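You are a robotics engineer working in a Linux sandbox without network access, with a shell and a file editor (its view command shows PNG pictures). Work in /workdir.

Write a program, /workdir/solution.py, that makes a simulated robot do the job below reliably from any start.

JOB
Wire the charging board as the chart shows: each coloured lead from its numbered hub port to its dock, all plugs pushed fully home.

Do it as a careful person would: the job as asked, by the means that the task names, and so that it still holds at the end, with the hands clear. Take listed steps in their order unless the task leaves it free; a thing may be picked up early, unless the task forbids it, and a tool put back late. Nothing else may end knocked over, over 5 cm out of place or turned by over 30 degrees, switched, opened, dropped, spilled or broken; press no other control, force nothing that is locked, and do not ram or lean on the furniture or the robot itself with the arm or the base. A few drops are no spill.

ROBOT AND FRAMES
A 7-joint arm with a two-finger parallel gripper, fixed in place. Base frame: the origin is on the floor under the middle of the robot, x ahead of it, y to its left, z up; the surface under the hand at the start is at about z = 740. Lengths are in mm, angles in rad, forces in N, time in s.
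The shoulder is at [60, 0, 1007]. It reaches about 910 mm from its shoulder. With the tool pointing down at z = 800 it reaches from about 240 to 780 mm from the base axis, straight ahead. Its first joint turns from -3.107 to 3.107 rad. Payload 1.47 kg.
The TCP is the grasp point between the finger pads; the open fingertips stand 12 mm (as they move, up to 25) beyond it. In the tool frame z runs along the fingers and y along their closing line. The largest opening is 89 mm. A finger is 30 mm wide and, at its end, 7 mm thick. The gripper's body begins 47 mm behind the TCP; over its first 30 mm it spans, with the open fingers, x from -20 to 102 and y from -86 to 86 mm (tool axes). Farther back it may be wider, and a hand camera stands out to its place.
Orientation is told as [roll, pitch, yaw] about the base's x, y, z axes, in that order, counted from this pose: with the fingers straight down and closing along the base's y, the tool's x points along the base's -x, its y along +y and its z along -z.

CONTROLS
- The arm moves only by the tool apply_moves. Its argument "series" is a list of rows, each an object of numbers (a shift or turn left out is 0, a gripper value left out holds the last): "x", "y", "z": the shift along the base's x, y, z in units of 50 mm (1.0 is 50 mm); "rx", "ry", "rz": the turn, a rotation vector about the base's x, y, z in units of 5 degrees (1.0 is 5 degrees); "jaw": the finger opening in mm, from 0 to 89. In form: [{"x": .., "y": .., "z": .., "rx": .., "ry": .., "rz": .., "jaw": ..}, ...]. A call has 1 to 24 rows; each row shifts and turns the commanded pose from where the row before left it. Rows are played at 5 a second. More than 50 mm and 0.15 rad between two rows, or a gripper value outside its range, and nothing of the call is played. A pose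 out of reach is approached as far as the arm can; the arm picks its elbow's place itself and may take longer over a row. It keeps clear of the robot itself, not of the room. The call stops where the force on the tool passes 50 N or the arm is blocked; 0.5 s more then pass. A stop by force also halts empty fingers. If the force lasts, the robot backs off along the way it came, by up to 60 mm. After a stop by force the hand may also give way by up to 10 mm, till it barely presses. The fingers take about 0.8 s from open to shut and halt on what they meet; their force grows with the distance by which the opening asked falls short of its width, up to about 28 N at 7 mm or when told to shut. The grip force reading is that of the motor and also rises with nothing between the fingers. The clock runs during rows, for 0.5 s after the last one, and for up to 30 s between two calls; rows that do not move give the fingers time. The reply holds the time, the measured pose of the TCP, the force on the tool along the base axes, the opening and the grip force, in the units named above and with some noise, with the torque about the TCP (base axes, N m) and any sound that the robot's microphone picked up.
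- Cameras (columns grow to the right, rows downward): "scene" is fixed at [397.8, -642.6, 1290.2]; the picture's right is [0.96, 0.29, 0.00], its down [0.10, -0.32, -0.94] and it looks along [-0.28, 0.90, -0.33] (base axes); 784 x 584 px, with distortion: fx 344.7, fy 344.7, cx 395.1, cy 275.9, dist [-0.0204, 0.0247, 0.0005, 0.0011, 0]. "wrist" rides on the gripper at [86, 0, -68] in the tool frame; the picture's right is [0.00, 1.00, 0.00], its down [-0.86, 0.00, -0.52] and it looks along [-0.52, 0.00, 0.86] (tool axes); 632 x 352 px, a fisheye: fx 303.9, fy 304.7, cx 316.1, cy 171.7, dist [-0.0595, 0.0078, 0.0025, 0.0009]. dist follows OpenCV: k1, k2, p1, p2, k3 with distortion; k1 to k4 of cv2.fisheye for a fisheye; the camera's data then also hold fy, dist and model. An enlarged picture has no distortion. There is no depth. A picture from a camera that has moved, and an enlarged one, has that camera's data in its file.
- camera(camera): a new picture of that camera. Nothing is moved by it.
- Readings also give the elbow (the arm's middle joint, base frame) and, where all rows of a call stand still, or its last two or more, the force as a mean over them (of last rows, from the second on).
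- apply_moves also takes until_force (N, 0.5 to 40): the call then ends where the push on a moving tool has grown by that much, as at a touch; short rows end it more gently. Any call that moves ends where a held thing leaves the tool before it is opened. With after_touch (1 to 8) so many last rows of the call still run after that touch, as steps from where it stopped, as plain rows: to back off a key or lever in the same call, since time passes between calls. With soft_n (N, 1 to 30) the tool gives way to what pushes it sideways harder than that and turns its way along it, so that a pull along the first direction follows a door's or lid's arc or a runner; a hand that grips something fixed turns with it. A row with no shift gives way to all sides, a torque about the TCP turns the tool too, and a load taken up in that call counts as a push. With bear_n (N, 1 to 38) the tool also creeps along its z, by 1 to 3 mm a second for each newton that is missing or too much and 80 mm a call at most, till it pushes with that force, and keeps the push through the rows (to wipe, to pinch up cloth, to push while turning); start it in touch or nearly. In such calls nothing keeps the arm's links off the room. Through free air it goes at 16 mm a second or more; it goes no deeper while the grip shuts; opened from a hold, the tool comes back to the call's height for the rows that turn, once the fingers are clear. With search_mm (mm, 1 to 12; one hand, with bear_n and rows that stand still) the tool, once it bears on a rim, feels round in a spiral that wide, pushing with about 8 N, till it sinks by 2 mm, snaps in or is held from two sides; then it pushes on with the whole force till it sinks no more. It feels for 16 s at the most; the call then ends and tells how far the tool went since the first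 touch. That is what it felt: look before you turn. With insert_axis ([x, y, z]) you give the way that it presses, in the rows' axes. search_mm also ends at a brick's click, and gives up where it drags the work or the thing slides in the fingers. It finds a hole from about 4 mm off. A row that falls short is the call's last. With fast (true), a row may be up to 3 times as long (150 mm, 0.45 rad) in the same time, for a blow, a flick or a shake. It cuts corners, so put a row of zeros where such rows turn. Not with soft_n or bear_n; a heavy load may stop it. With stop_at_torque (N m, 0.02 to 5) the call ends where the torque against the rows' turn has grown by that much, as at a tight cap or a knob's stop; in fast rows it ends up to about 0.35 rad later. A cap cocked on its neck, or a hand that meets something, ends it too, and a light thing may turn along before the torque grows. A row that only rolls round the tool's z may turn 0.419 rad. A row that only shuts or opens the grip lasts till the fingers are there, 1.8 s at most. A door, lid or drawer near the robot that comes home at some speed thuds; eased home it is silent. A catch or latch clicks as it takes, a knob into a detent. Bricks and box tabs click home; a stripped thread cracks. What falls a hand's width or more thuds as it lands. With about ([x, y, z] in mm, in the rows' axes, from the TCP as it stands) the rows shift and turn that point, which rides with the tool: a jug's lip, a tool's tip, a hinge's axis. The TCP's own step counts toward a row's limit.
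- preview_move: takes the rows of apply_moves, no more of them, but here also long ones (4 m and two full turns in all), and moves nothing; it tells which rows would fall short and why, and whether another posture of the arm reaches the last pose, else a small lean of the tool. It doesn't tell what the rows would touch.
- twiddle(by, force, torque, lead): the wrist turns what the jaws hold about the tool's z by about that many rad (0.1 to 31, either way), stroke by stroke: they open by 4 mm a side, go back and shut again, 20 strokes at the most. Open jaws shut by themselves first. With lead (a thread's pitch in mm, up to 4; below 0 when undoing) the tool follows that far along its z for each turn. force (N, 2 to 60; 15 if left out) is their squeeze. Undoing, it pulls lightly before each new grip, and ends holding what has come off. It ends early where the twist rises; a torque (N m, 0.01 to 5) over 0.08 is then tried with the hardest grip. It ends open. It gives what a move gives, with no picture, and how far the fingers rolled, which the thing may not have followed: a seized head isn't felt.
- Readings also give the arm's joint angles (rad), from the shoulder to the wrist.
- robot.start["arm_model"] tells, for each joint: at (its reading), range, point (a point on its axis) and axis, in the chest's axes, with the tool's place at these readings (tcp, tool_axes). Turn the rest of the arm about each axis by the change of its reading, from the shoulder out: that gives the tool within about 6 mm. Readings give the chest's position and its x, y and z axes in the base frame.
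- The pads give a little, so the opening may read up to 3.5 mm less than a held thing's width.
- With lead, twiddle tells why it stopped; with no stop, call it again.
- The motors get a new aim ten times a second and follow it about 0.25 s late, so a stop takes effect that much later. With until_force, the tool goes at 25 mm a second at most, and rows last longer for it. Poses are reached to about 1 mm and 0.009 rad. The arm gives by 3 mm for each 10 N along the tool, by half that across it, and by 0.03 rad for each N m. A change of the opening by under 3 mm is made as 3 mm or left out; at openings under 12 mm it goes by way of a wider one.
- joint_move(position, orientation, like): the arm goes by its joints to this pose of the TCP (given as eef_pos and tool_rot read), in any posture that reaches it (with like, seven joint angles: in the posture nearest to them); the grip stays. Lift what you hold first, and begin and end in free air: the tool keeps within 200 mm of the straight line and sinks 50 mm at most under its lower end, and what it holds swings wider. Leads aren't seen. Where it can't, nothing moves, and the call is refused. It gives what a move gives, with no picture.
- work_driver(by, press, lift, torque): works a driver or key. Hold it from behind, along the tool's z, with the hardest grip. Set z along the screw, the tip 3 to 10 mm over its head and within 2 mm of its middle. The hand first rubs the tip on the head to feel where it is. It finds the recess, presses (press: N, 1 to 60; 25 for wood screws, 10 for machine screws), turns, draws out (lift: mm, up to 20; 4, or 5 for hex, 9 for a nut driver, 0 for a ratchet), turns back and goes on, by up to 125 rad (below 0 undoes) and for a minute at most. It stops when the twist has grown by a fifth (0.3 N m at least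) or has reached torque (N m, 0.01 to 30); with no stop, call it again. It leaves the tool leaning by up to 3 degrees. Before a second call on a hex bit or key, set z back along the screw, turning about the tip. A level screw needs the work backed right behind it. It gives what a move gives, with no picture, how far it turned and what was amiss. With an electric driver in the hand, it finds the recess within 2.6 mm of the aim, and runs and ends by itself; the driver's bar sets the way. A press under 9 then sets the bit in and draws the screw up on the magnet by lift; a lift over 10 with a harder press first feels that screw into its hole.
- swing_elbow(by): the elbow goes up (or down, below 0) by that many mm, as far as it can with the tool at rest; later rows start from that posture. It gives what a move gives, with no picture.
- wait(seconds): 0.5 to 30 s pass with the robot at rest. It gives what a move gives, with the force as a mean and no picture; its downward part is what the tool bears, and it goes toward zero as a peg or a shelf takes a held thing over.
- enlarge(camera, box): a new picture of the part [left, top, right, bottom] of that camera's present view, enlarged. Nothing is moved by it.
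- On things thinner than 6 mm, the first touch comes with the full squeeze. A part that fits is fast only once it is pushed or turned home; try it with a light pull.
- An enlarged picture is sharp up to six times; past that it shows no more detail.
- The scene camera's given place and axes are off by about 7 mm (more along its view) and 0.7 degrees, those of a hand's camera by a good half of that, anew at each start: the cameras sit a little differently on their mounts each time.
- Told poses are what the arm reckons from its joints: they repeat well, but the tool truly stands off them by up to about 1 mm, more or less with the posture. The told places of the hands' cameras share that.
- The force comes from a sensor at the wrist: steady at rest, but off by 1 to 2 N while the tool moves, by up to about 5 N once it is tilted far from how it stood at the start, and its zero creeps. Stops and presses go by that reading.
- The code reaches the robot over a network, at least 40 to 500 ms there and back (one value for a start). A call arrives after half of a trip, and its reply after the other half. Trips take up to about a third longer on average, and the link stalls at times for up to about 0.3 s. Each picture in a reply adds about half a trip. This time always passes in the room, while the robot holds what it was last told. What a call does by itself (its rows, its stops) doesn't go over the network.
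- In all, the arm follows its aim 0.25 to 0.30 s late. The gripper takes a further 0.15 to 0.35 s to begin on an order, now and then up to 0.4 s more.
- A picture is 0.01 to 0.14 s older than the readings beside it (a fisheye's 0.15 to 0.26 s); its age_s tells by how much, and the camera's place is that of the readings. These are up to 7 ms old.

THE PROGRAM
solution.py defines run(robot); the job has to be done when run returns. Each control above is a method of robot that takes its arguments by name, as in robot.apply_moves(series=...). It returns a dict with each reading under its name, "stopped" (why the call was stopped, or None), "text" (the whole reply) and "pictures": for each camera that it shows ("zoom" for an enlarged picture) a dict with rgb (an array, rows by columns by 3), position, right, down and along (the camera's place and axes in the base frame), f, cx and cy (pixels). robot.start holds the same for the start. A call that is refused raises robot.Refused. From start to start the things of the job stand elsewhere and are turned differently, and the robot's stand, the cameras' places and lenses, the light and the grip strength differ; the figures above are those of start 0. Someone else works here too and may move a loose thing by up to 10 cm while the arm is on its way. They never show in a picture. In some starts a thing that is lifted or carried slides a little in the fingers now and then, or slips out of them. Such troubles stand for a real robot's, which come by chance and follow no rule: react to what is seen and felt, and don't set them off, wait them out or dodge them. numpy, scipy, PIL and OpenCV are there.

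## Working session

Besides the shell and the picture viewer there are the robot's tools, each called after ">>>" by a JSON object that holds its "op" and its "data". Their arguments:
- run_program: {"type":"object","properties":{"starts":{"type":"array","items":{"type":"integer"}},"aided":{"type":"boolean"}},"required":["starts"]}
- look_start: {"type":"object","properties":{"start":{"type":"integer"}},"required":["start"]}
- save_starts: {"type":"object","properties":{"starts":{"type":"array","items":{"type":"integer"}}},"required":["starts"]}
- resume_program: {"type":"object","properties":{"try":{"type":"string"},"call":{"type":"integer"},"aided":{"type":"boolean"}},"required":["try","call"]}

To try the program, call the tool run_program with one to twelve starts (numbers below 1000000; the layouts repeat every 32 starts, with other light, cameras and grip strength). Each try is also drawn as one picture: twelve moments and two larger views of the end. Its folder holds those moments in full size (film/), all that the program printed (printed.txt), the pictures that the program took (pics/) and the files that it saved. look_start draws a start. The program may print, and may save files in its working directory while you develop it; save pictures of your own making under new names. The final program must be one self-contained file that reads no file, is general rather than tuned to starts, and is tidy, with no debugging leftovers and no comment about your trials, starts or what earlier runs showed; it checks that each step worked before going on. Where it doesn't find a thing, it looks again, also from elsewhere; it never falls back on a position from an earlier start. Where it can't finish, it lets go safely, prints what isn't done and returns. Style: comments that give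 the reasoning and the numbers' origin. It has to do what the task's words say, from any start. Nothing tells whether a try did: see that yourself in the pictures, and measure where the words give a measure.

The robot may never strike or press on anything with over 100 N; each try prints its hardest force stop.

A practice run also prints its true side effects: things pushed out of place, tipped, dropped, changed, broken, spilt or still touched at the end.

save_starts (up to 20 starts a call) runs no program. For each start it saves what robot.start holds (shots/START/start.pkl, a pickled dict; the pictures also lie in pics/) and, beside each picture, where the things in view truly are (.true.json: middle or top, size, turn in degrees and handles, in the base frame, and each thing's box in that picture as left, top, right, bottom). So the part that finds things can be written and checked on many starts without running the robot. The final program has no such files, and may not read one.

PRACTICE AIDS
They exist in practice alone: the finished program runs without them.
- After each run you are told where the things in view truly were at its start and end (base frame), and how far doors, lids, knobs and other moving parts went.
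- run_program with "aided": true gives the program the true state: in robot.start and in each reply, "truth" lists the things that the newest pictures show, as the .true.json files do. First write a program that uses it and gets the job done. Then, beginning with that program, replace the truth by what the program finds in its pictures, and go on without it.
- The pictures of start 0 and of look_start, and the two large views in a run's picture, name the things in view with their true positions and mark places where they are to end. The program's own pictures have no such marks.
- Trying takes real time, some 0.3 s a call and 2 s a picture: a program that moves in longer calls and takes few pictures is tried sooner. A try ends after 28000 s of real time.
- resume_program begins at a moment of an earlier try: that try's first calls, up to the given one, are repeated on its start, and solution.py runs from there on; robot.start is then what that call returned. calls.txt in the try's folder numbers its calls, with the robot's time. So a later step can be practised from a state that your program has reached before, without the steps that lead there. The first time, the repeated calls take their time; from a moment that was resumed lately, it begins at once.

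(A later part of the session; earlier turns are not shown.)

```bash
cd /workdir; cp -r dev/src dev/src_034; cp solution.py dev/solution_034.py; python3 - <<'E'
import glob,re
n=0
for f in sorted(glob.glob('runs/0[23]*/log.txt')):
    if int(f.split('/')[1][:3])<21: continue
    act=None
    for l in open(f):
        if l.startswith(('pull','connect','press')): act=l.strip()[:50]; n+=l.startswith('pull')
        if l.startswith('  stop'): print(f.split('/')[1],act,'|',l.strip()[:130])
print(n,'pulls')
E
ls runs/034_start1029/pics | head -8; grep -n "joint_move" runs/034_start1029/calls.txt | sed -n 28,60p | tr '\n' ';'
```

```text
021_start11 pull [-88.8 -94.3 740. ] -21 14 [  60. -140.  740. | stop [ -65.3 -100.7  800.8] [ 0.3  2.  -2.2] 2.9 stopped in row 2: the force on the tool changed by as much as was aske
021_start11 pull [-88.8 -94.3 740. ] -21 14 [  60. -140.  740. | stop [ -60.2 -101.2  800.7] [ 1.5  3.5 -2.8] 2.9 stopped in row 1: the force on the tool changed by as much as was aske
021_start11 pull [ -46.1 -125.2  740. ] 24 41 [ -70. -190.  74 | stop [ -48.2 -131.3  794.3] [-1.1 -0.8 -0.7] 10.0 stopped in row 1: the force on the tool changed by as much as was aske
021_start11 pull [ -46.1 -125.2  740. ] 24 41 [ -70. -190.  74 | stop [ -49.9 -135.5  794.8] [-1.  -0.4 -0.8] 10.0 stopped in row 1: the force on the tool changed by as much as was aske
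021_start11 pull [ -55.7 -129.   740. ] 29 31 [-100. -180.  74 | stop [ -79.5 -156.1  795.4] [-0.5 -0.2 -1.1] 10.0 stopped in row 3: the force on the tool changed by as much as was aske
021_start11 pull [ -55.7 -129.   740. ] 29 31 [-100. -180.  74 | stop [ -81.2 -157.9  795.8] [ 0.4  0.3 -1.5] 10.0 stopped in row 1: the force on the tool changed by as much as was aske
021_start11 pull [ -78.5 -166.7  740. ] 19 31 [-110. -210.  74 | stop [ -82.9 -171.3  794.4] [-0.4 -0.1 -1.7] 10.0 stopped in row 1: the force on the tool changed by as much as was aske
021_start11 pull [ -78.5 -166.7  740. ] 19 31 [-110. -210.  74 | stop [ -84.9 -173.5  794.7] [ 0.1  0.  -1.4] 10.0 stopped in row 1: the force on the tool changed by as much as was aske
021_start11 pull [ -93.4 -155.5  740. ] 6 31 [-140. -210.  740 | stop [ -95.6 -158.2  795. ] [ 0.   0.  -1.2] 10.0 stopped in row 1: the force on the tool changed by as much as was aske
021_start11 pull [ -93.4 -155.5  740. ] 6 31 [-140. -210.  740 | stop [ -97.3 -160.3  795.3] [-0.9 -0.1 -1.3] 10.0 stopped in row 1: the force on the tool changed by as much as was aske
021_start11 pull [ -93.2 -168.2  740. ] 11 23 [-170. -210.  74 | stop [-102.  -171.2  797.1] [ 0.7  0.3 -1.2] 10.0 stopped in row 2: the force on the tool changed by as much as was aske
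021_start11 pull [ -93.2 -168.2  740. ] 11 23 [-170. -210.  74 | stop [-104.9 -172.8  797.5] [ 2.7  0.9 -1.3] 10.0 stopped in row 1: the force on the tool changed by as much as was aske
021_start11 pull [-107.5 -166.2  740. ] -1 31 [-160. -210.  74 | stop [-114.5 -171.9  794.8] [ 0.2 -0.2 -1.3] 10.3 stopped in row 2: the force on the tool changed by as much as was aske
021_start11 pull [-107.5 -166.2  740. ] -1 31 [-160. -210.  74 | stop [-117.3 -173.6  795.8] [ 0.6 -0.2 -1.5] 10.3 stopped in row 1: the force on the tool changed by as much as was aske
021_start11 pull [  -8.5 -153.6  740. ] 61 23 [ -20. -210.  74 | stop [ -11.4 -162.4  796.5] [ 0.6  2.  -1.2] 10.0 stopped in row 2: the force on the tool changed by as much as was aske
021_start11 pull [  -8.5 -153.6  740. ] 61 23 [ -20. -210.  74 | stop [ -12.3 -163.7  795.5] [ 1.3  3.2 -1.2] 10.0 stopped in row 1: the force on the tool changed by as much as was aske
021_start2 connect blue plug for the face brush | stop [-301.  -147.1  778. ] [ 1.1 -1.1 -0.3] 10.0
021_start2 connect blue plug for the face brush | stop [-301.  -147.7  778.4] [ 1.  -1.5  0. ] 10.0
021_start2 pull [ 319.5 -239.4  740. ] 147 41 [ 270. -180.  7 | stop [ 319.4 -239.7  795.3] [ 0.2  0.  -0.6] 11.2 stopped in row 3: the force on the tool changed by as much as was aske
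021_start2 pull [ 319.5 -239.4  740. ] 147 41 [ 270. -180.  7 | stop [ 288.3 -201.1  795.5] [ 0.3 -0.4 -0.6] 10.8 stopped in row 3: the force on the tool changed by as much as was aske
021_start2 pull [ 319.5 -239.4  740. ] 147 41 [ 270. -180.  7 | stop [ 269.1 -179.8  795.5] [  3.8 -11.4  -2.3] 11.6 stopped in row 3: the force on the tool changed by as much as was aske
021_start2 pull [ 300. -134.  740.] -120 31 [ 120. -210.  740 | stop [ 300.2 -134.5  766.4] [ 0.6 -0.3 -0.4] 11.2 stopped in row 1: the force on the tool changed by as much as was aske
021_start2 pull [ 300. -134.  740.] -120 31 [ 120. -210.  740 | stop [ 300.2 -134.6  774.2] [ 0.4 -0.4 -0.8] 11.2 stopped in row 1: the force on the tool changed by as much as was aske
021_start2 pull [ -23.7 -256.9  740. ] -10 14 [ 120. -210.  7 | stop [  65.2 -226.1  802. ] [ 0.8  2.4 -0.2] 3.2 stopped in row 6: the force on the tool changed by as much as was aske
021_start2 pull [ -23.7 -256.9  740. ] -10 14 [ 120. -210.  7 | stop [  71.1 -221.9  803.5] [ 1.   2.5 -0.1] 3.2 stopped in row 1: the force on the tool changed by as much as was aske
021_start21 pull [159.  -79.9 740. ] 170 22 [-120. -120.  740. | stop [  -7.8 -103.2  810.4] [ 2.1  0.9 -0.1] 2.9 stopped in row 10: the force on the tool changed by as much as was ask
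021_start21 pull [159.  -79.9 740. ] 170 22 [-120. -120.  740. | stop [ -13.6 -102.6  811. ] [ 4.   1.1 -0.4] 2.9 stopped in row 1: the force on the tool changed by as much as was aske
021_start21 pull [ -25.2 -242.9  740. ] 179 20 [-420. -200.  7 | stop [-329.2 -208.2  817. ] [ 2.4 -0.9  0. ] 2.4 stopped in row 16: the force on the tool changed by as much as was ask
021_start21 pull [ -25.2 -242.9  740. ] 179 20 [-420. -200.  7 | stop [-339.8 -205.7  817.8] [ 4.  -2.1  0. ] 2.4 stopped in row 2: the force on the tool changed by as much as was aske
021_start21 connect blue plug for port 1 | stop [-327.6 -134.2 1039.8] [ 2.2 -1.2 -1.5] 17.2 stopped in row 3: the force on the tool changed by as much as was aske
021_start21 connect blue plug for port 1 | stop [-325.2 -132.8 1063.1] [ 3.2 -1.9 -2.3] 16.8 stopped in row 2: the force on the tool changed by as much as was aske
021_start21 pull [-142.6 -107.   740. ] -37 14 [-260. -190.  7 | stop [-193.8 -144.2  799.5] [ 1.8 -1.3  0.4] 3.1 stopped in row 5: the force on the tool changed by as much as was aske
021_start21 pull [-142.6 -107.   740. ] -37 14 [-260. -190.  7 | stop [-196.2 -145.9  800.4] [ 2.8 -1.9  0.3] 3.1 stopped in row 1: the force on the tool changed by as much as was aske
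021_start21 pull [-329.4 -135.2  740. ] -153 27 [-400. -180.   | stop [-395.4 -176.9  795.7] [ 1.9 -1.4  0.3] 10.0 stopped in row 6: the force on the tool changed by as much as was aske
023_start2 pull [-110.5  -87.6  740. ] -83 14 [-130. -190.  7 | stop [-128.2 -181.4  798.8] [ 1.4  1.  -0.2] 3.2 stopped in row 6: the force on the tool changed by as much as was aske
023_start2 pull [-110.5  -87.6  740. ] -83 14 [-130. -190.  7 | stop [-128.9 -183.6  798.3] [ 3.   2.1 -0.2] 3.2 stopped in row 2: the force on the tool changed by as much as was aske
023_start28 connect green plug for the flosser | stop [-262.2 -170.1 1112. ] [-0.5  0.3  1.5] 11.6
023_start28 connect green plug for the flosser | stop [-259.6 -172.7 1112.6] [-0.7  0.2  1.7] 11.6
023_start28 connect green plug for the flosser | stop [-221.  -169.9 1136.4] [-0.7  0.   1.6] 11.2
023_start28 connect green plug for the flosser | stop [-221.1 -170.  1137.3] [-0.5  0.1  1.9] 11.2
023_start38 pull [-107.5  -97.3  740. ] 146 27 [-230. -110.  7 | stop [-201.4 -106.7  799.2] [ 0.3 -0.3  0. ] 17.3 stopped in row 6: the force on the tool changed by as much as was aske
023_start38 pull [-107.5  -97.3  740. ] 146 27 [-230. -110.  7 | stop [-209.2 -106.8  800.6] [ 0.8 -0.4  0.3] 17.3 stopped in row 2: the force on the tool changed by as much as was aske
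023_start38 connect blue plug for the face brush | stop [-128.5 -149.1  783.4] [-0.5 -0.1 -0.3] 9.9
023_start38 connect blue plug for the face brush | stop [-128.5 -149.1  783.3] [-0.6 -0.2 -0.3] 9.9
023_start38 pull [-104.9 -106.9  740. ] -95 23 [ -60. -210.  7 | stop [ -80.7 -161.3  799.2] [1.7 1.6 0.2] 16.3 stopped in row 4: the force on the tool changed by as much as was aske
023_start38 pull [-104.9 -106.9  740. ] -95 23 [ -60. -210.  7 | stop [ -79.1 -164.2  799.5] [2.2 2.  0.3] 16.3 stopped in row 1: the force on the tool changed by as much as was aske
023_start57 pull [134.7 -71.2 740. ] 93 27 [ 270. -120.  740.] | stop [ 240.7 -108.4  800.9] [-0.1  1.7 -0.1] 16.7 stopped in row 7: the force on the tool changed by as much as was aske
023_start57 pull [134.7 -71.2 740. ] 93 27 [ 270. -120.  740.] | stop [ 248.5 -112.1  801. ] [-0.2  1.3  0.1] 16.7 stopped in row 2: the force on the tool changed by as much as was aske
215 pulls
000_scene.json
000_scene.png
000_wrist.json
000_wrist.png
004_wrist.json
004_wrist.png
008_zoom.json
008_zoom.png
476:476 1047.6 s joint_move;483:483 1062.8 s joint_move;494:494 1094.3 s joint_move;530:530 1184.0 s joint_move;537:537 1197.4 s joint_move;554:554 1229.4 s joint_move;562:562 1245.4 s joint_move;569:569 1259.8 s joint_move;583:583 1290.2 s joint_move;590:590 1305.4 s joint_move;601:601 1338.5 s joint_move;614:614 1371.8 s joint_move;621:621 1386.9 s joint_move;664:664 1457.5 s joint_move;671:671 1470.3 s joint_move;685:685 1500.1 s joint_move;692:692 1513.3 s joint_move;709:709 1545.9 s joint_move;717:717 1561.9 s joint_move;724:724 1577.4 s joint_move;738:738 1605.4 s joint_move;745:745 1621.0 s joint_move;759:759 1652.4 s joint_move;766:766 1668.3 s joint_move;780:780 1696.5 s joint_move;787:787 1713.2 s joint_move;798:798 1743.5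 s joint_move;828:828 1792.4 s joint_move;835:835 1805.7 s joint_move;851:851 1834.4 s joint_move;858:858 1847.2 s joint_move;875:875 1876.8 s joint_move;882:882 1889.8 s joint_move;
```

```bash
cd /workdir; md5sum solution.py dev/solution_034.py; wc -l solution.py; diff -r dev/src dev/src_034 && echo same; ls dev runs | head -100
```

```text
bb77ed9d3c5753bda4df93fc5f8e6fc8  solution.py
bb77ed9d3c5753bda4df93fc5f8e6fc8  dev/solution_034.py
1618 solution.py
same
dev:
ba.py
base.py
base2.py
brief.py
build.sh
cb.py
exp_chart.py
exp_lift.py
final.sh
hooks.py
kin.py
lint.py
meas.py
naive.py
ov.py
pick.py
sheet.py
sheet_scene_0.jpg
sheet_scene_1.jpg
sheet_scene_2.jpg
sheet_scene_3.jpg
sheet_wrist_0.jpg
sheet_wrist_1.jpg
sheet_wrist_2.jpg
show.py
solution_034.py
src
src_014
src_017
src_020
src_021
src_023
src_024
src_025pre
src_028
src_030
src_031
src_034
sub.py
sv.py
t_chart.py
t_chart0.py
t_chart1.py
t_cross.py
t_cross2.py
t_equiv.py
t_fit.py
t_fit2.py
t_hand.py
t_hand2.py
t_hue.py
t_inhand.py
t_inhand2.py
t_land.py
t_lay.py
t_mirror.py
t_order.py
t_peel.py
t_plan.py
t_reach.py
t_reach2.py
t_reach3.py
t_rise.py
t_seat.py
t_settle.py
t_side.py
t_sl.py
t_sl2.py
t_sl3.py
t_slant.py
t_spot.py
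t_tab.py
t_things.py
t_under.py
t_under2.py
v.jpg
v2.jpg
xs.py

runs:
002_start1
004_start0
005_start20
006_start2
007_start2
008_start0
008_start4
008_start9
009_start0
010_start0
011_start0
012_start0
013_start0
013_start11
013_start13
013_start5
014_start0
014_start13
015_start13
```

```bash
cd /workdir; cat dev/src/60_survey.py
```

```text
# ---------------------------------------------------------------------------------------------------- the table


class Grasp:
    """Where the fingers come down on the table, their heading and their opening."""

    def __init__(self, point, yaw, opening):
        self.point, self.yaw, self.opening = at_height(point, TABLE), yaw, opening

    def area(self, alongs, sides):
        return grid(self.point, heading(self.yaw), np.array(alongs), heading(self.yaw + np.pi / 2), np.array(sides))

    def tcp(self, tilt):
        """The TCP's place when the fingertips, which are 30 wide, touch the table with one corner."""
        return self.point + UP * 15 * abs(np.sin(tilt)) + attitude(self.yaw, tilt)[:, 2] * FINGERTIP


def grasp_of(plug):
    """The grasp by which a plug is plugged in: heading its way, with 5 mm to spare on either side."""
    return Grasp(plug.along(-GRIP), plug.yaw, plug.kind.width + 10)


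class Survey:
    """A map of the leads on the table before the board, at 1 mm a cell, from three views straight down.

    seated and plugs hold the poses of the ends that are in their sockets and of those that lie loose.
    """

    US = span(-500, 500, 1)
    NS = span(-330, 10, 1)
    STATIONS = (-270, 0, 270)  # where along the board the views are taken

    def __init__(self, views, board, ends):
        self.board = board
        self.views = views #DEV
        self.points = grid(board.point(0, 0, TABLE + CABLE), board.u, self.US, board.n, self.NS)
        self.edge = self.table_edge(views[1])
        self.seated = {}
        for end in ends:
            plug = end.seated(board).fitted(views[self.station(end.u)], IN_SOCKET)
            if plug.support > (0.35 if end.home else 0.6):  # one that has snapped in may be half under a cable
                self.seated[end] = plug
        maps = [view.sample(self.points, view.colours, cv2.INTER_NEAREST) for view in views]
        self.colours = np.choose(self.station(self.US), maps)
        self.colours[self.NS > -1] = 0
        self.plugs = {}
        for colour in COLOURS:
            loose = [end for end in ends if end.colour == colour and end not in self.seated]
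            if loose:
                found = [plug for view, u in zip(views, self.STATIONS) for plug in self.spot(view, u, loose)]
                self.assign(loose, found)

    def shows_home(self, end):
        """Whether a plug sits square and against its socket's face, within what so far a view can tell."""
        if end not in self.seated:
            return False
        depths = {one: self.board.local(plug.front)[1] for one, plug in self.seated.items()}
        face = np.clip(np.median(list(depths.values())), -1, 1)  # what all plugs share is the camera's error
        return depths[end] > face - 2 and abs(wrap(self.seated[end].yaw - self.board.yaw)) < 0.13

    def station(self, u):
        return np.argmin([abs(u - station) for station in self.STATIONS], axis=0)

    def table_edge(self, view):
        """The n at which the table's grey begins."""
        _, saturation, value = hsv(view.sample(self.points[:, abs(self.US) < 150]))
        grey = ((saturation < 0.22) & (value > 0.6 * np.median(value))).mean(axis=1) > 0.5
        return self.NS[np.argmax(np.cumsum(0.5 - grey))]

    def cells(self, points):
        """Row and column of the map for each point."""
        u, n, _ = np.moveaxis(self.board.local(points), -1, 0)
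        return (np.clip(np.round(n - self.NS[0]).astype(int), 0, len(self.NS) - 1),
                np.clip(np.round(u - self.US[0]).astype(int), 0, len(self.US) - 1))

    def spot(self, view, station, loose):
        """Plugs of a lead in one view: thick places of its colour, tried with a template and then fitted."""
        colour = loose[0].colour
        colours = view.colours.copy()
        for plug in self.seated.values():
            colours[grown(plug.silhouette(view), 3)] = len(COLOURS) + 1
        colours = view.sample(self.points, colours, cv2.INTER_NEAREST)
        own = (colours == COLOURS[colour]).astype(np.float32)
        cover = np.maximum(own, 0.4 * (colours > 0))  # another lead may lie across the plug
        in_view = (abs(self.US - station) < 160 + abs(self.US) // 4) & (self.NS[:, None] < 0)
        thick = (cv2.blur(own, (9, 9)) > 0.7) & in_view  # a cable fills under half of such a square
        middles = self.points[::2, ::2][thick[::2, ::2]]
        if not len(middles):
            return []
        # The template, ahead and left of the body's middle: on body and sleeve; before the tip and beside both.
        inside = [*product(range(-12, 13, 3), (-4, 0, 4)), *product(range(-27, -14, 2), (-1, 1))]
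        outside = [*product((17, 19), (-4, -2, 0, 2, 4)), *product((-25, -22, -19), (-8, -6, 6, 8)),
                   *product((-10, -3, 3, 10), (-12, 12))]
        yaws = np.radians(np.arange(0, 360, 7.5))
        scores = np.zeros((len(yaws), len(middles)))
        for score, yaw in zip(scores, yaws):
            for offsets, seen, weight in ((inside, cover, 1.0), (outside, own, -0.7)):
                score += weight * seen[self.cells(middles[:, None] + offsets @ attitude(yaw)[:, :2].T)].mean(axis=1)
        found = []
        while scores.max() > 0.6 and len(found) < 5 * len(loose):
            i, j = np.unravel_index(scores.argmax(), scores.shape)
            front = middles[j] + heading(yaws[i]) * BODY / 2
            found += [lying(colour, end.kind, front, yaws[i], view) for end in loose]
            scores[np.ix_(np.cos(yaws - yaws[i]) > 0, distance(middles, middles[j]) < BODY / 2)] = 0
        return found

    def assign(self, loose, found):
        """Give a lead's loose ends the best fits that are not one and the same plug; a poor fit is none."""
        def overlap(one, other):
            return np.all(abs((one.middle - other.middle) @ attitude(one.yaw)) < (26, 9, 20))

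        def score(choice):
            plugs = [plug for plug in choice if plug is not None]
            return -1.0 if len(plugs) == 2 and overlap(*plugs) else sum(merit(plug) - 0.45 for plug in plugs)

        options = [[None] + [plug for plug in found if plug.kind is end.kind] for end in loose]
        best = max(product(*options), key=score)
        self.plugs.update({end: plug for end, plug in zip(loose, best) if plug is not None})

    def pieces(self, colour):
        """The map with a number for each unbroken piece of that colour, specks left out."""
        _, labels, stats, _ = cv2.connectedComponentsWithStats((self.colours == COLOURS[colour]).astype(np.uint8))
        return labels * (stats[labels, cv2.CC_STAT_AREA] > 30)

    def cuts(self, cells, colour):
        """Whether what lies on these cells crosses over a lead, which then shows in pieces that end there."""
        return len(set(self.pieces(colour)[grown(cells, 3)]) - {0}) > 1

    def lies_on(self, lead, other):
        return lead is not other and self.cuts(self.colours == COLOURS[lead.colour], other.colour)

    def free_part(self, end):
        """The cells and the path of a lead from this plug to where it first passes under another."""
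        path, pieces = self.trace(self.plugs[end]), self.pieces(end.colour)
        labels = pieces[self.cells(path)]
        own = labels[1:9].max()  # these points lie on the plug
        return (pieces == own) & (pieces > 0), path[:np.flatnonzero(labels == own)[-1] + 1]

    def trace(self, plug):
        """Points 4 mm apart from a plug's front along its cable, also under others; it prefers to go straight on."""
        own = np.maximum(self.colours == COLOURS[plug.colour], 0.6 * (self.colours > 0))
        own = cv2.GaussianBlur(own, (0, 0), 1.2)
        path = [at_height(plug.along(-x), TABLE) for x in span(0, BODY + 8, 4)]
        yaw, turns = plug.yaw + np.pi, span(-0.6, 0.6, 0.06)
        while len(path) < (CABLE_LENGTH + BODY) / 4:
            ways = np.array([heading(yaw + turn) for turn in turns])
            feelers = path[-1] + ways[:, None] * span(3, 13, 2)[:, None]
            scores = own[self.cells(feelers)].mean(axis=1) - 0.3 * turns ** 2
            if scores.max() < 0.35:
                break
            yaw += turns[scores.argmax()]
            path.append(path[-1] + 4 * heading(yaw))


class Planner(Survey):
    """A survey that also tells where the fingers can take hold and where there is room to put a lead.

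    Grasps at the failed points are not tried again, and the dice keep a plan that achieves nothing from recurring.
    Scores count in millimetres of free room round a plug.
    """

    SLACK_REACH = CABLE_LENGTH - 90  # so far from its anchor a plug still leaves its cable slack

    def __init__(self, views, board, ends, failed, dice):
        super().__init__(views, board, ends)
        self.failed, self.dice = failed, dice

    def reachable(self, grasp):
        """Whether the hand gets there past the board, the things on it and the seated plugs.

        Beside the opening the fingers stand out by 34 at the sockets' height and by 52 at the boxes' tops. The
        body and the camera pass over the boxes, but not the things on them, which begin 39 behind the faces; the
        body's corners are cut off. The arm reaches 720 at the table.
        """
        half, local = grasp.opening / 2, self.board.local
        u, n, _ = local(grasp.area((-17, 0, 17), span(-half - 34, half + 34, 4))).T
        knuckles = local(grasp.area((-15, 15), (-half - 52, half + 52)))[..., 1].max()
        body = local(grasp.area((-103, 55), (-86, 86)))[..., 1].max()
        corner = 40 * abs(np.sin(2 * (grasp.yaw - self.board.yaw)))
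        return (knuckles < -3 and body < 36 + corner
                and local(grasp.point)[1] > self.edge + 4 and radius(grasp.point) < 700
                and not any(np.any((abs(u - end.u) < 11) & (n > -48)) for end in self.seated))

    def open_to(self, grasp, colour, width):
        """Whether the fingers would come down on the bare table, with one plug or cable of that width between them."""
        if any(distance(grasp.point, point) < 10 for point in self.failed) or not self.reachable(grasp):
            return False
        sides = span(-grasp.opening / 2 - 8, grasp.opening / 2 + 8, 1)  # the fingertips are 30 x 7
        seen = self.colours[self.cells(grasp.area(span(-17, 17, 1), sides))]
        own = (seen == COLOURS[colour]) & (abs(sides) < grasp.opening / 2 - 1)[:, None]
        strands = np.sum(own[1:] > own[:-1], axis=0)
        doubled = ((strands > 1) & (width == CABLE)) | (own.sum(axis=0) > 1.25 * width + 3)
        return np.sum((seen > 0) & ~own) < 8 and np.sum(doubled) < 8

    def can_grip(self, end):
        return end in self.plugs and self.open_to(grasp_of(self.plugs[end]), end.colour, end.kind.width)

    def pinch_at(self, point, yaw, width, colour):
        """The narrowest free grasp on a lead that runs through the point along yaw, or None."""
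        yaw += np.pi * (np.cos(yaw - bearing(point)) > 0)  # heading toward the robot, the last joint is mid-range
        ways = product((10, 18, 28), (0, 0.3, -0.3, 0.55, -0.55), (0, np.pi))
        grasps = (Grasp(point, yaw + twist + flip, width + gap) for gap, twist, flip in ways)
        return next((grasp for grasp in grasps if self.open_to(grasp, colour, width)), None)

    def pinches(self, end, path):
        """Free grasps along the path from a plug, each with the path up to it."""
        for i in range(len(path) - 4):
            chord = path[max(i - 4, 0)] - path[i + 4]
            width = end.kind.width if i < 13 else CABLE  # up to 52 mm back the pads reach the plug
            grasp = self.pinch_at(path[i], np.arctan2(chord[1], chord[0]), width, end.colour)
            if grasp is not None:
                yield grasp, path[:i + 1]

    def any_pinch(self, colour):
        """A free grasp anywhere on a lead, but not where its cable hangs in the air from a socket."""
        own = self.points[self.colours == COLOURS[colour]]
        seated = [plug for plug in self.seated.values() if plug.colour == colour]
        for point in self.dice.permutation(own)[:80]:
            near = own[distance(own, point) < 12]
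            way = np.linalg.svd(near - near.mean(axis=0), full_matrices=False)[2][0]
            grasp = self.pinch_at(near.mean(axis=0), np.arctan2(way[1], way[0]), CABLE, colour)
            if grasp is not None and all(distance(point, plug.front) > 130 for plug in seated):
                return grasp
        raise Trouble(f"no free place to take hold of the {colour} lead is to be seen")

    def room(self, gone):
        """For each cell, how far it is from the row of plugs, the table's edge and the leads, but for what is gone."""
        room = cv2.distanceTransform(((self.colours == 0) | gone).astype(np.uint8), cv2.DIST_L2, 3)
        return np.minimum(room, np.minimum(-55 - self.NS, self.NS - self.edge)[:, None])

    def places(self, off_edge, off_board):
        """Points of the table, 10 mm apart, that the arm reaches with ease."""
        places = self.points[::10, ::10].reshape(-1, 3) - CABLE * UP
        u, n, _ = self.board.local(places).T
        places = places[(abs(u) < 450) & (n < -off_board) & (n > self.edge + off_edge) & (radius(places) < 650)]
        if not len(places):
            raise Trouble("no room is to be seen between the board and the table's edge")
        return places

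    def tether(self, end, places):
        """How far places are from where the lead's other end is held; 0 if that is loose."""
        return distance(places, end.other.anchor(self.board)) * (end.other in self.seated)

    def fenced(self, start, places, colour):
        """For each place, whether another lead that is plugged in lies across the way there."""
        wired = grown(np.isin(self.colours, [COLOURS[end.colour] for end in self.seated if end.colour != colour]), 8)
        return wired[self.cells(start + (places - start) * span(0, 1, 0.04)[:, None, None])].any(axis=0)

    def free_place(self, end, near):
        """A place with room to put this plug down and take it again."""
        places = self.places(60, 135)
        room = self.room(self.colours == COLOURS[end.colour])[self.cells(places)]
        taut = np.maximum(self.tether(end, places) - self.SLACK_REACH, 0)
        return places[np.argmax(np.minimum(room, 45) - 0.12 * distance(places, at_height(near, TABLE)) - taut)]

    def landing(self, end):
        """Where the lead's other plug is to lie once this end is plugged in: with the cable neither taut nor looped."""
        places = self.places(70, 125)
        room = self.room(self.colours == COLOURS[end.colour])[self.cells(places)]
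        chord = distance(places, end.anchor(self.board))
        onward = distance(places, self.board.point(end.other.u, -150, TABLE))
        scores = (np.minimum(room, 70) - 0.5 * np.maximum(chord - self.SLACK_REACH, 0)
                  - 0.25 * np.maximum(250 - chord, 0) - 0.02 * onward + self.dice.normal(0, 1, len(places)))
        log('  landing', self.board.local(places[scores.argmax()]), f'room {room[scores.argmax()]:.0f} chord {chord[scores.argmax()]:.0f}') #DEV
        return places[scores.argmax()]

    def plan_pull(self, ends):
        """An end, a pinch near it, a place to draw that to and a turn, such that the plug comes to lie in the clear."""
        places = self.places(60, 90)
        plans = []
        for end in filter(self.plugs.get, ends):
            trace = self.trace(self.plugs[end])[:60]
            for grasp, path in list(self.pinches(end, trace))[::3]:
                plans.append(self.best_pull(end, grasp, path, trace[len(path) + 2] - path[-1], places))
        if plans:
            return max(plans, key=lambda plan: plan[0])[1:]
        # No plug or no pinch near one is to be seen: draw any part of the lead some 120 mm on, to show more of it.
        end = ends[0]
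        grasp = self.any_pinch(end.colour)
        room = self.room(self.colours == COLOURS[end.colour])[self.cells(places)]
        scores = (np.minimum(room, 50) / 2 - 0.2 * abs(distance(places, grasp.point) - 120)
                  - np.maximum(self.tether(end, places) - self.tether(end, grasp.point), 0)
                  - 30 * self.fenced(grasp.point, places, end.colour))
        return end, grasp, places[np.argmax(scores + self.dice.normal(0, 3, len(places)))], 0.0

    def best_pull(self, end, grasp, path, onward, places):
        """The score and the plan of the best pull from one pinch, beyond which the cable runs onward (12 mm of it)."""
        stretch = cv2.polylines(np.zeros_like(self.colours), [np.array(self.cells(path)[::-1], np.int32).T],
                                isClosed=False, color=1, thickness=40)
        room = self.room((self.colours == COLOURS[end.colour]) & (stretch > 0))
        way = places - grasp.point
        far = distance(places, grasp.point) + 1e-6
        # On a short length of cable the plug goes along as on a rod; on a long one it trails as on a string.
        plug, length = grasp_of(self.plugs[end]).point, max(4.0 * len(path) - GRIP, 0)
        trailing = places + (plug - places) * np.minimum(length / (distance(places, plug)[:, None] + 1e-6), 1)
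        stiff = np.exp(-(length / 90) ** 2)
        ends_at = stiff * (plug + way) + (1 - stiff) * trailing
        half_wired = end.other in self.seated
        scores = (np.minimum(room[self.cells(ends_at)], 50) + 0.3 * np.minimum(room[self.cells(places)], 25)
                  - 0.04 * far - 0.2 * np.maximum(far - 220, 0)  # a long pull stirs up the other leads
                  - 100 * (far < 65)  # a short one springs back
                  - 0.04 * length - 0.5 * max(length - 90, 0) * half_wired  # a long tail makes loops
                  - 30 * self.fenced(grasp.point, places, end.colour)
                  + 15 * np.minimum(way @ onward / (12 * far) - 0.3, 0)  # a cable draws its plug, but can't push it
                  - np.maximum(self.tether(end, places) + length - CABLE_LENGTH + 70, 0)
                  + self.dice.normal(0, 1.5, len(places)))
        place = places[scores.argmax()]
        # A plug that points away from the wired end leaves its cable without a loop.
        x, y, _ = place - self.board.point(end.other.u, -150, TABLE)
        turn = np.clip(wrap(np.arctan2(y, x) - self.plugs[end].yaw), -1.2, 1.2) if half_wired and length < 30 else 0.0
        return scores.max(), end, grasp, place, turn

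    def plan_peel(self, ends):
        """One of these ends, a pinch near it, and the place and turn that swing its free part off the other leads.

        The part is taken to swing as a whole about a hinge on its path. None if no such swing is worth making.
        """
        plans = []
        for end in ends:
            cells, path = self.free_part(end)
            grasp, held = next(self.pinches(end, path[:36]), (None, path))
            room = self.room(cells)
            # Room wanted: 30 round the plug, 20 along the cable, less toward where that passes under the other lead.
            wanted = np.minimum(np.arange(len(path))[::-1] - 4.0, 20)
            wanted[:8] = 30
            for hinge, turn in product(range(len(held) + 6, len(path), 2), span(-1, 1, 0.05)):
                swung = np.r_[path[hinge] + (path[:hinge] - path[hinge]) @ attitude(turn).T, path[hinge:]]
                clear = np.min(room[self.cells(swung)][wanted > 0] / wanted[wanted > 0])
                place = swung[len(held) - 1]
                if (clear > 0.3 and self.board.local(swung[0])[1] > self.edge + 50
                        and self.reachable(Grasp(place, grasp.yaw + turn, grasp.opening))):
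                    bend = abs(turn) / (hinge - len(held))  # a sharp bend springs back
                    score = min(clear, 0.8) - distance(place, grasp.point) / 500 - 5 * bend
                    plans.append((score, end, grasp, place, turn))
        if not plans:
            return None
        _, end, grasp, place, turn = max(plans, key=lambda plan: plan[0])
        return (end, grasp, place, turn) if distance(place, grasp.point) > 20 else None
```

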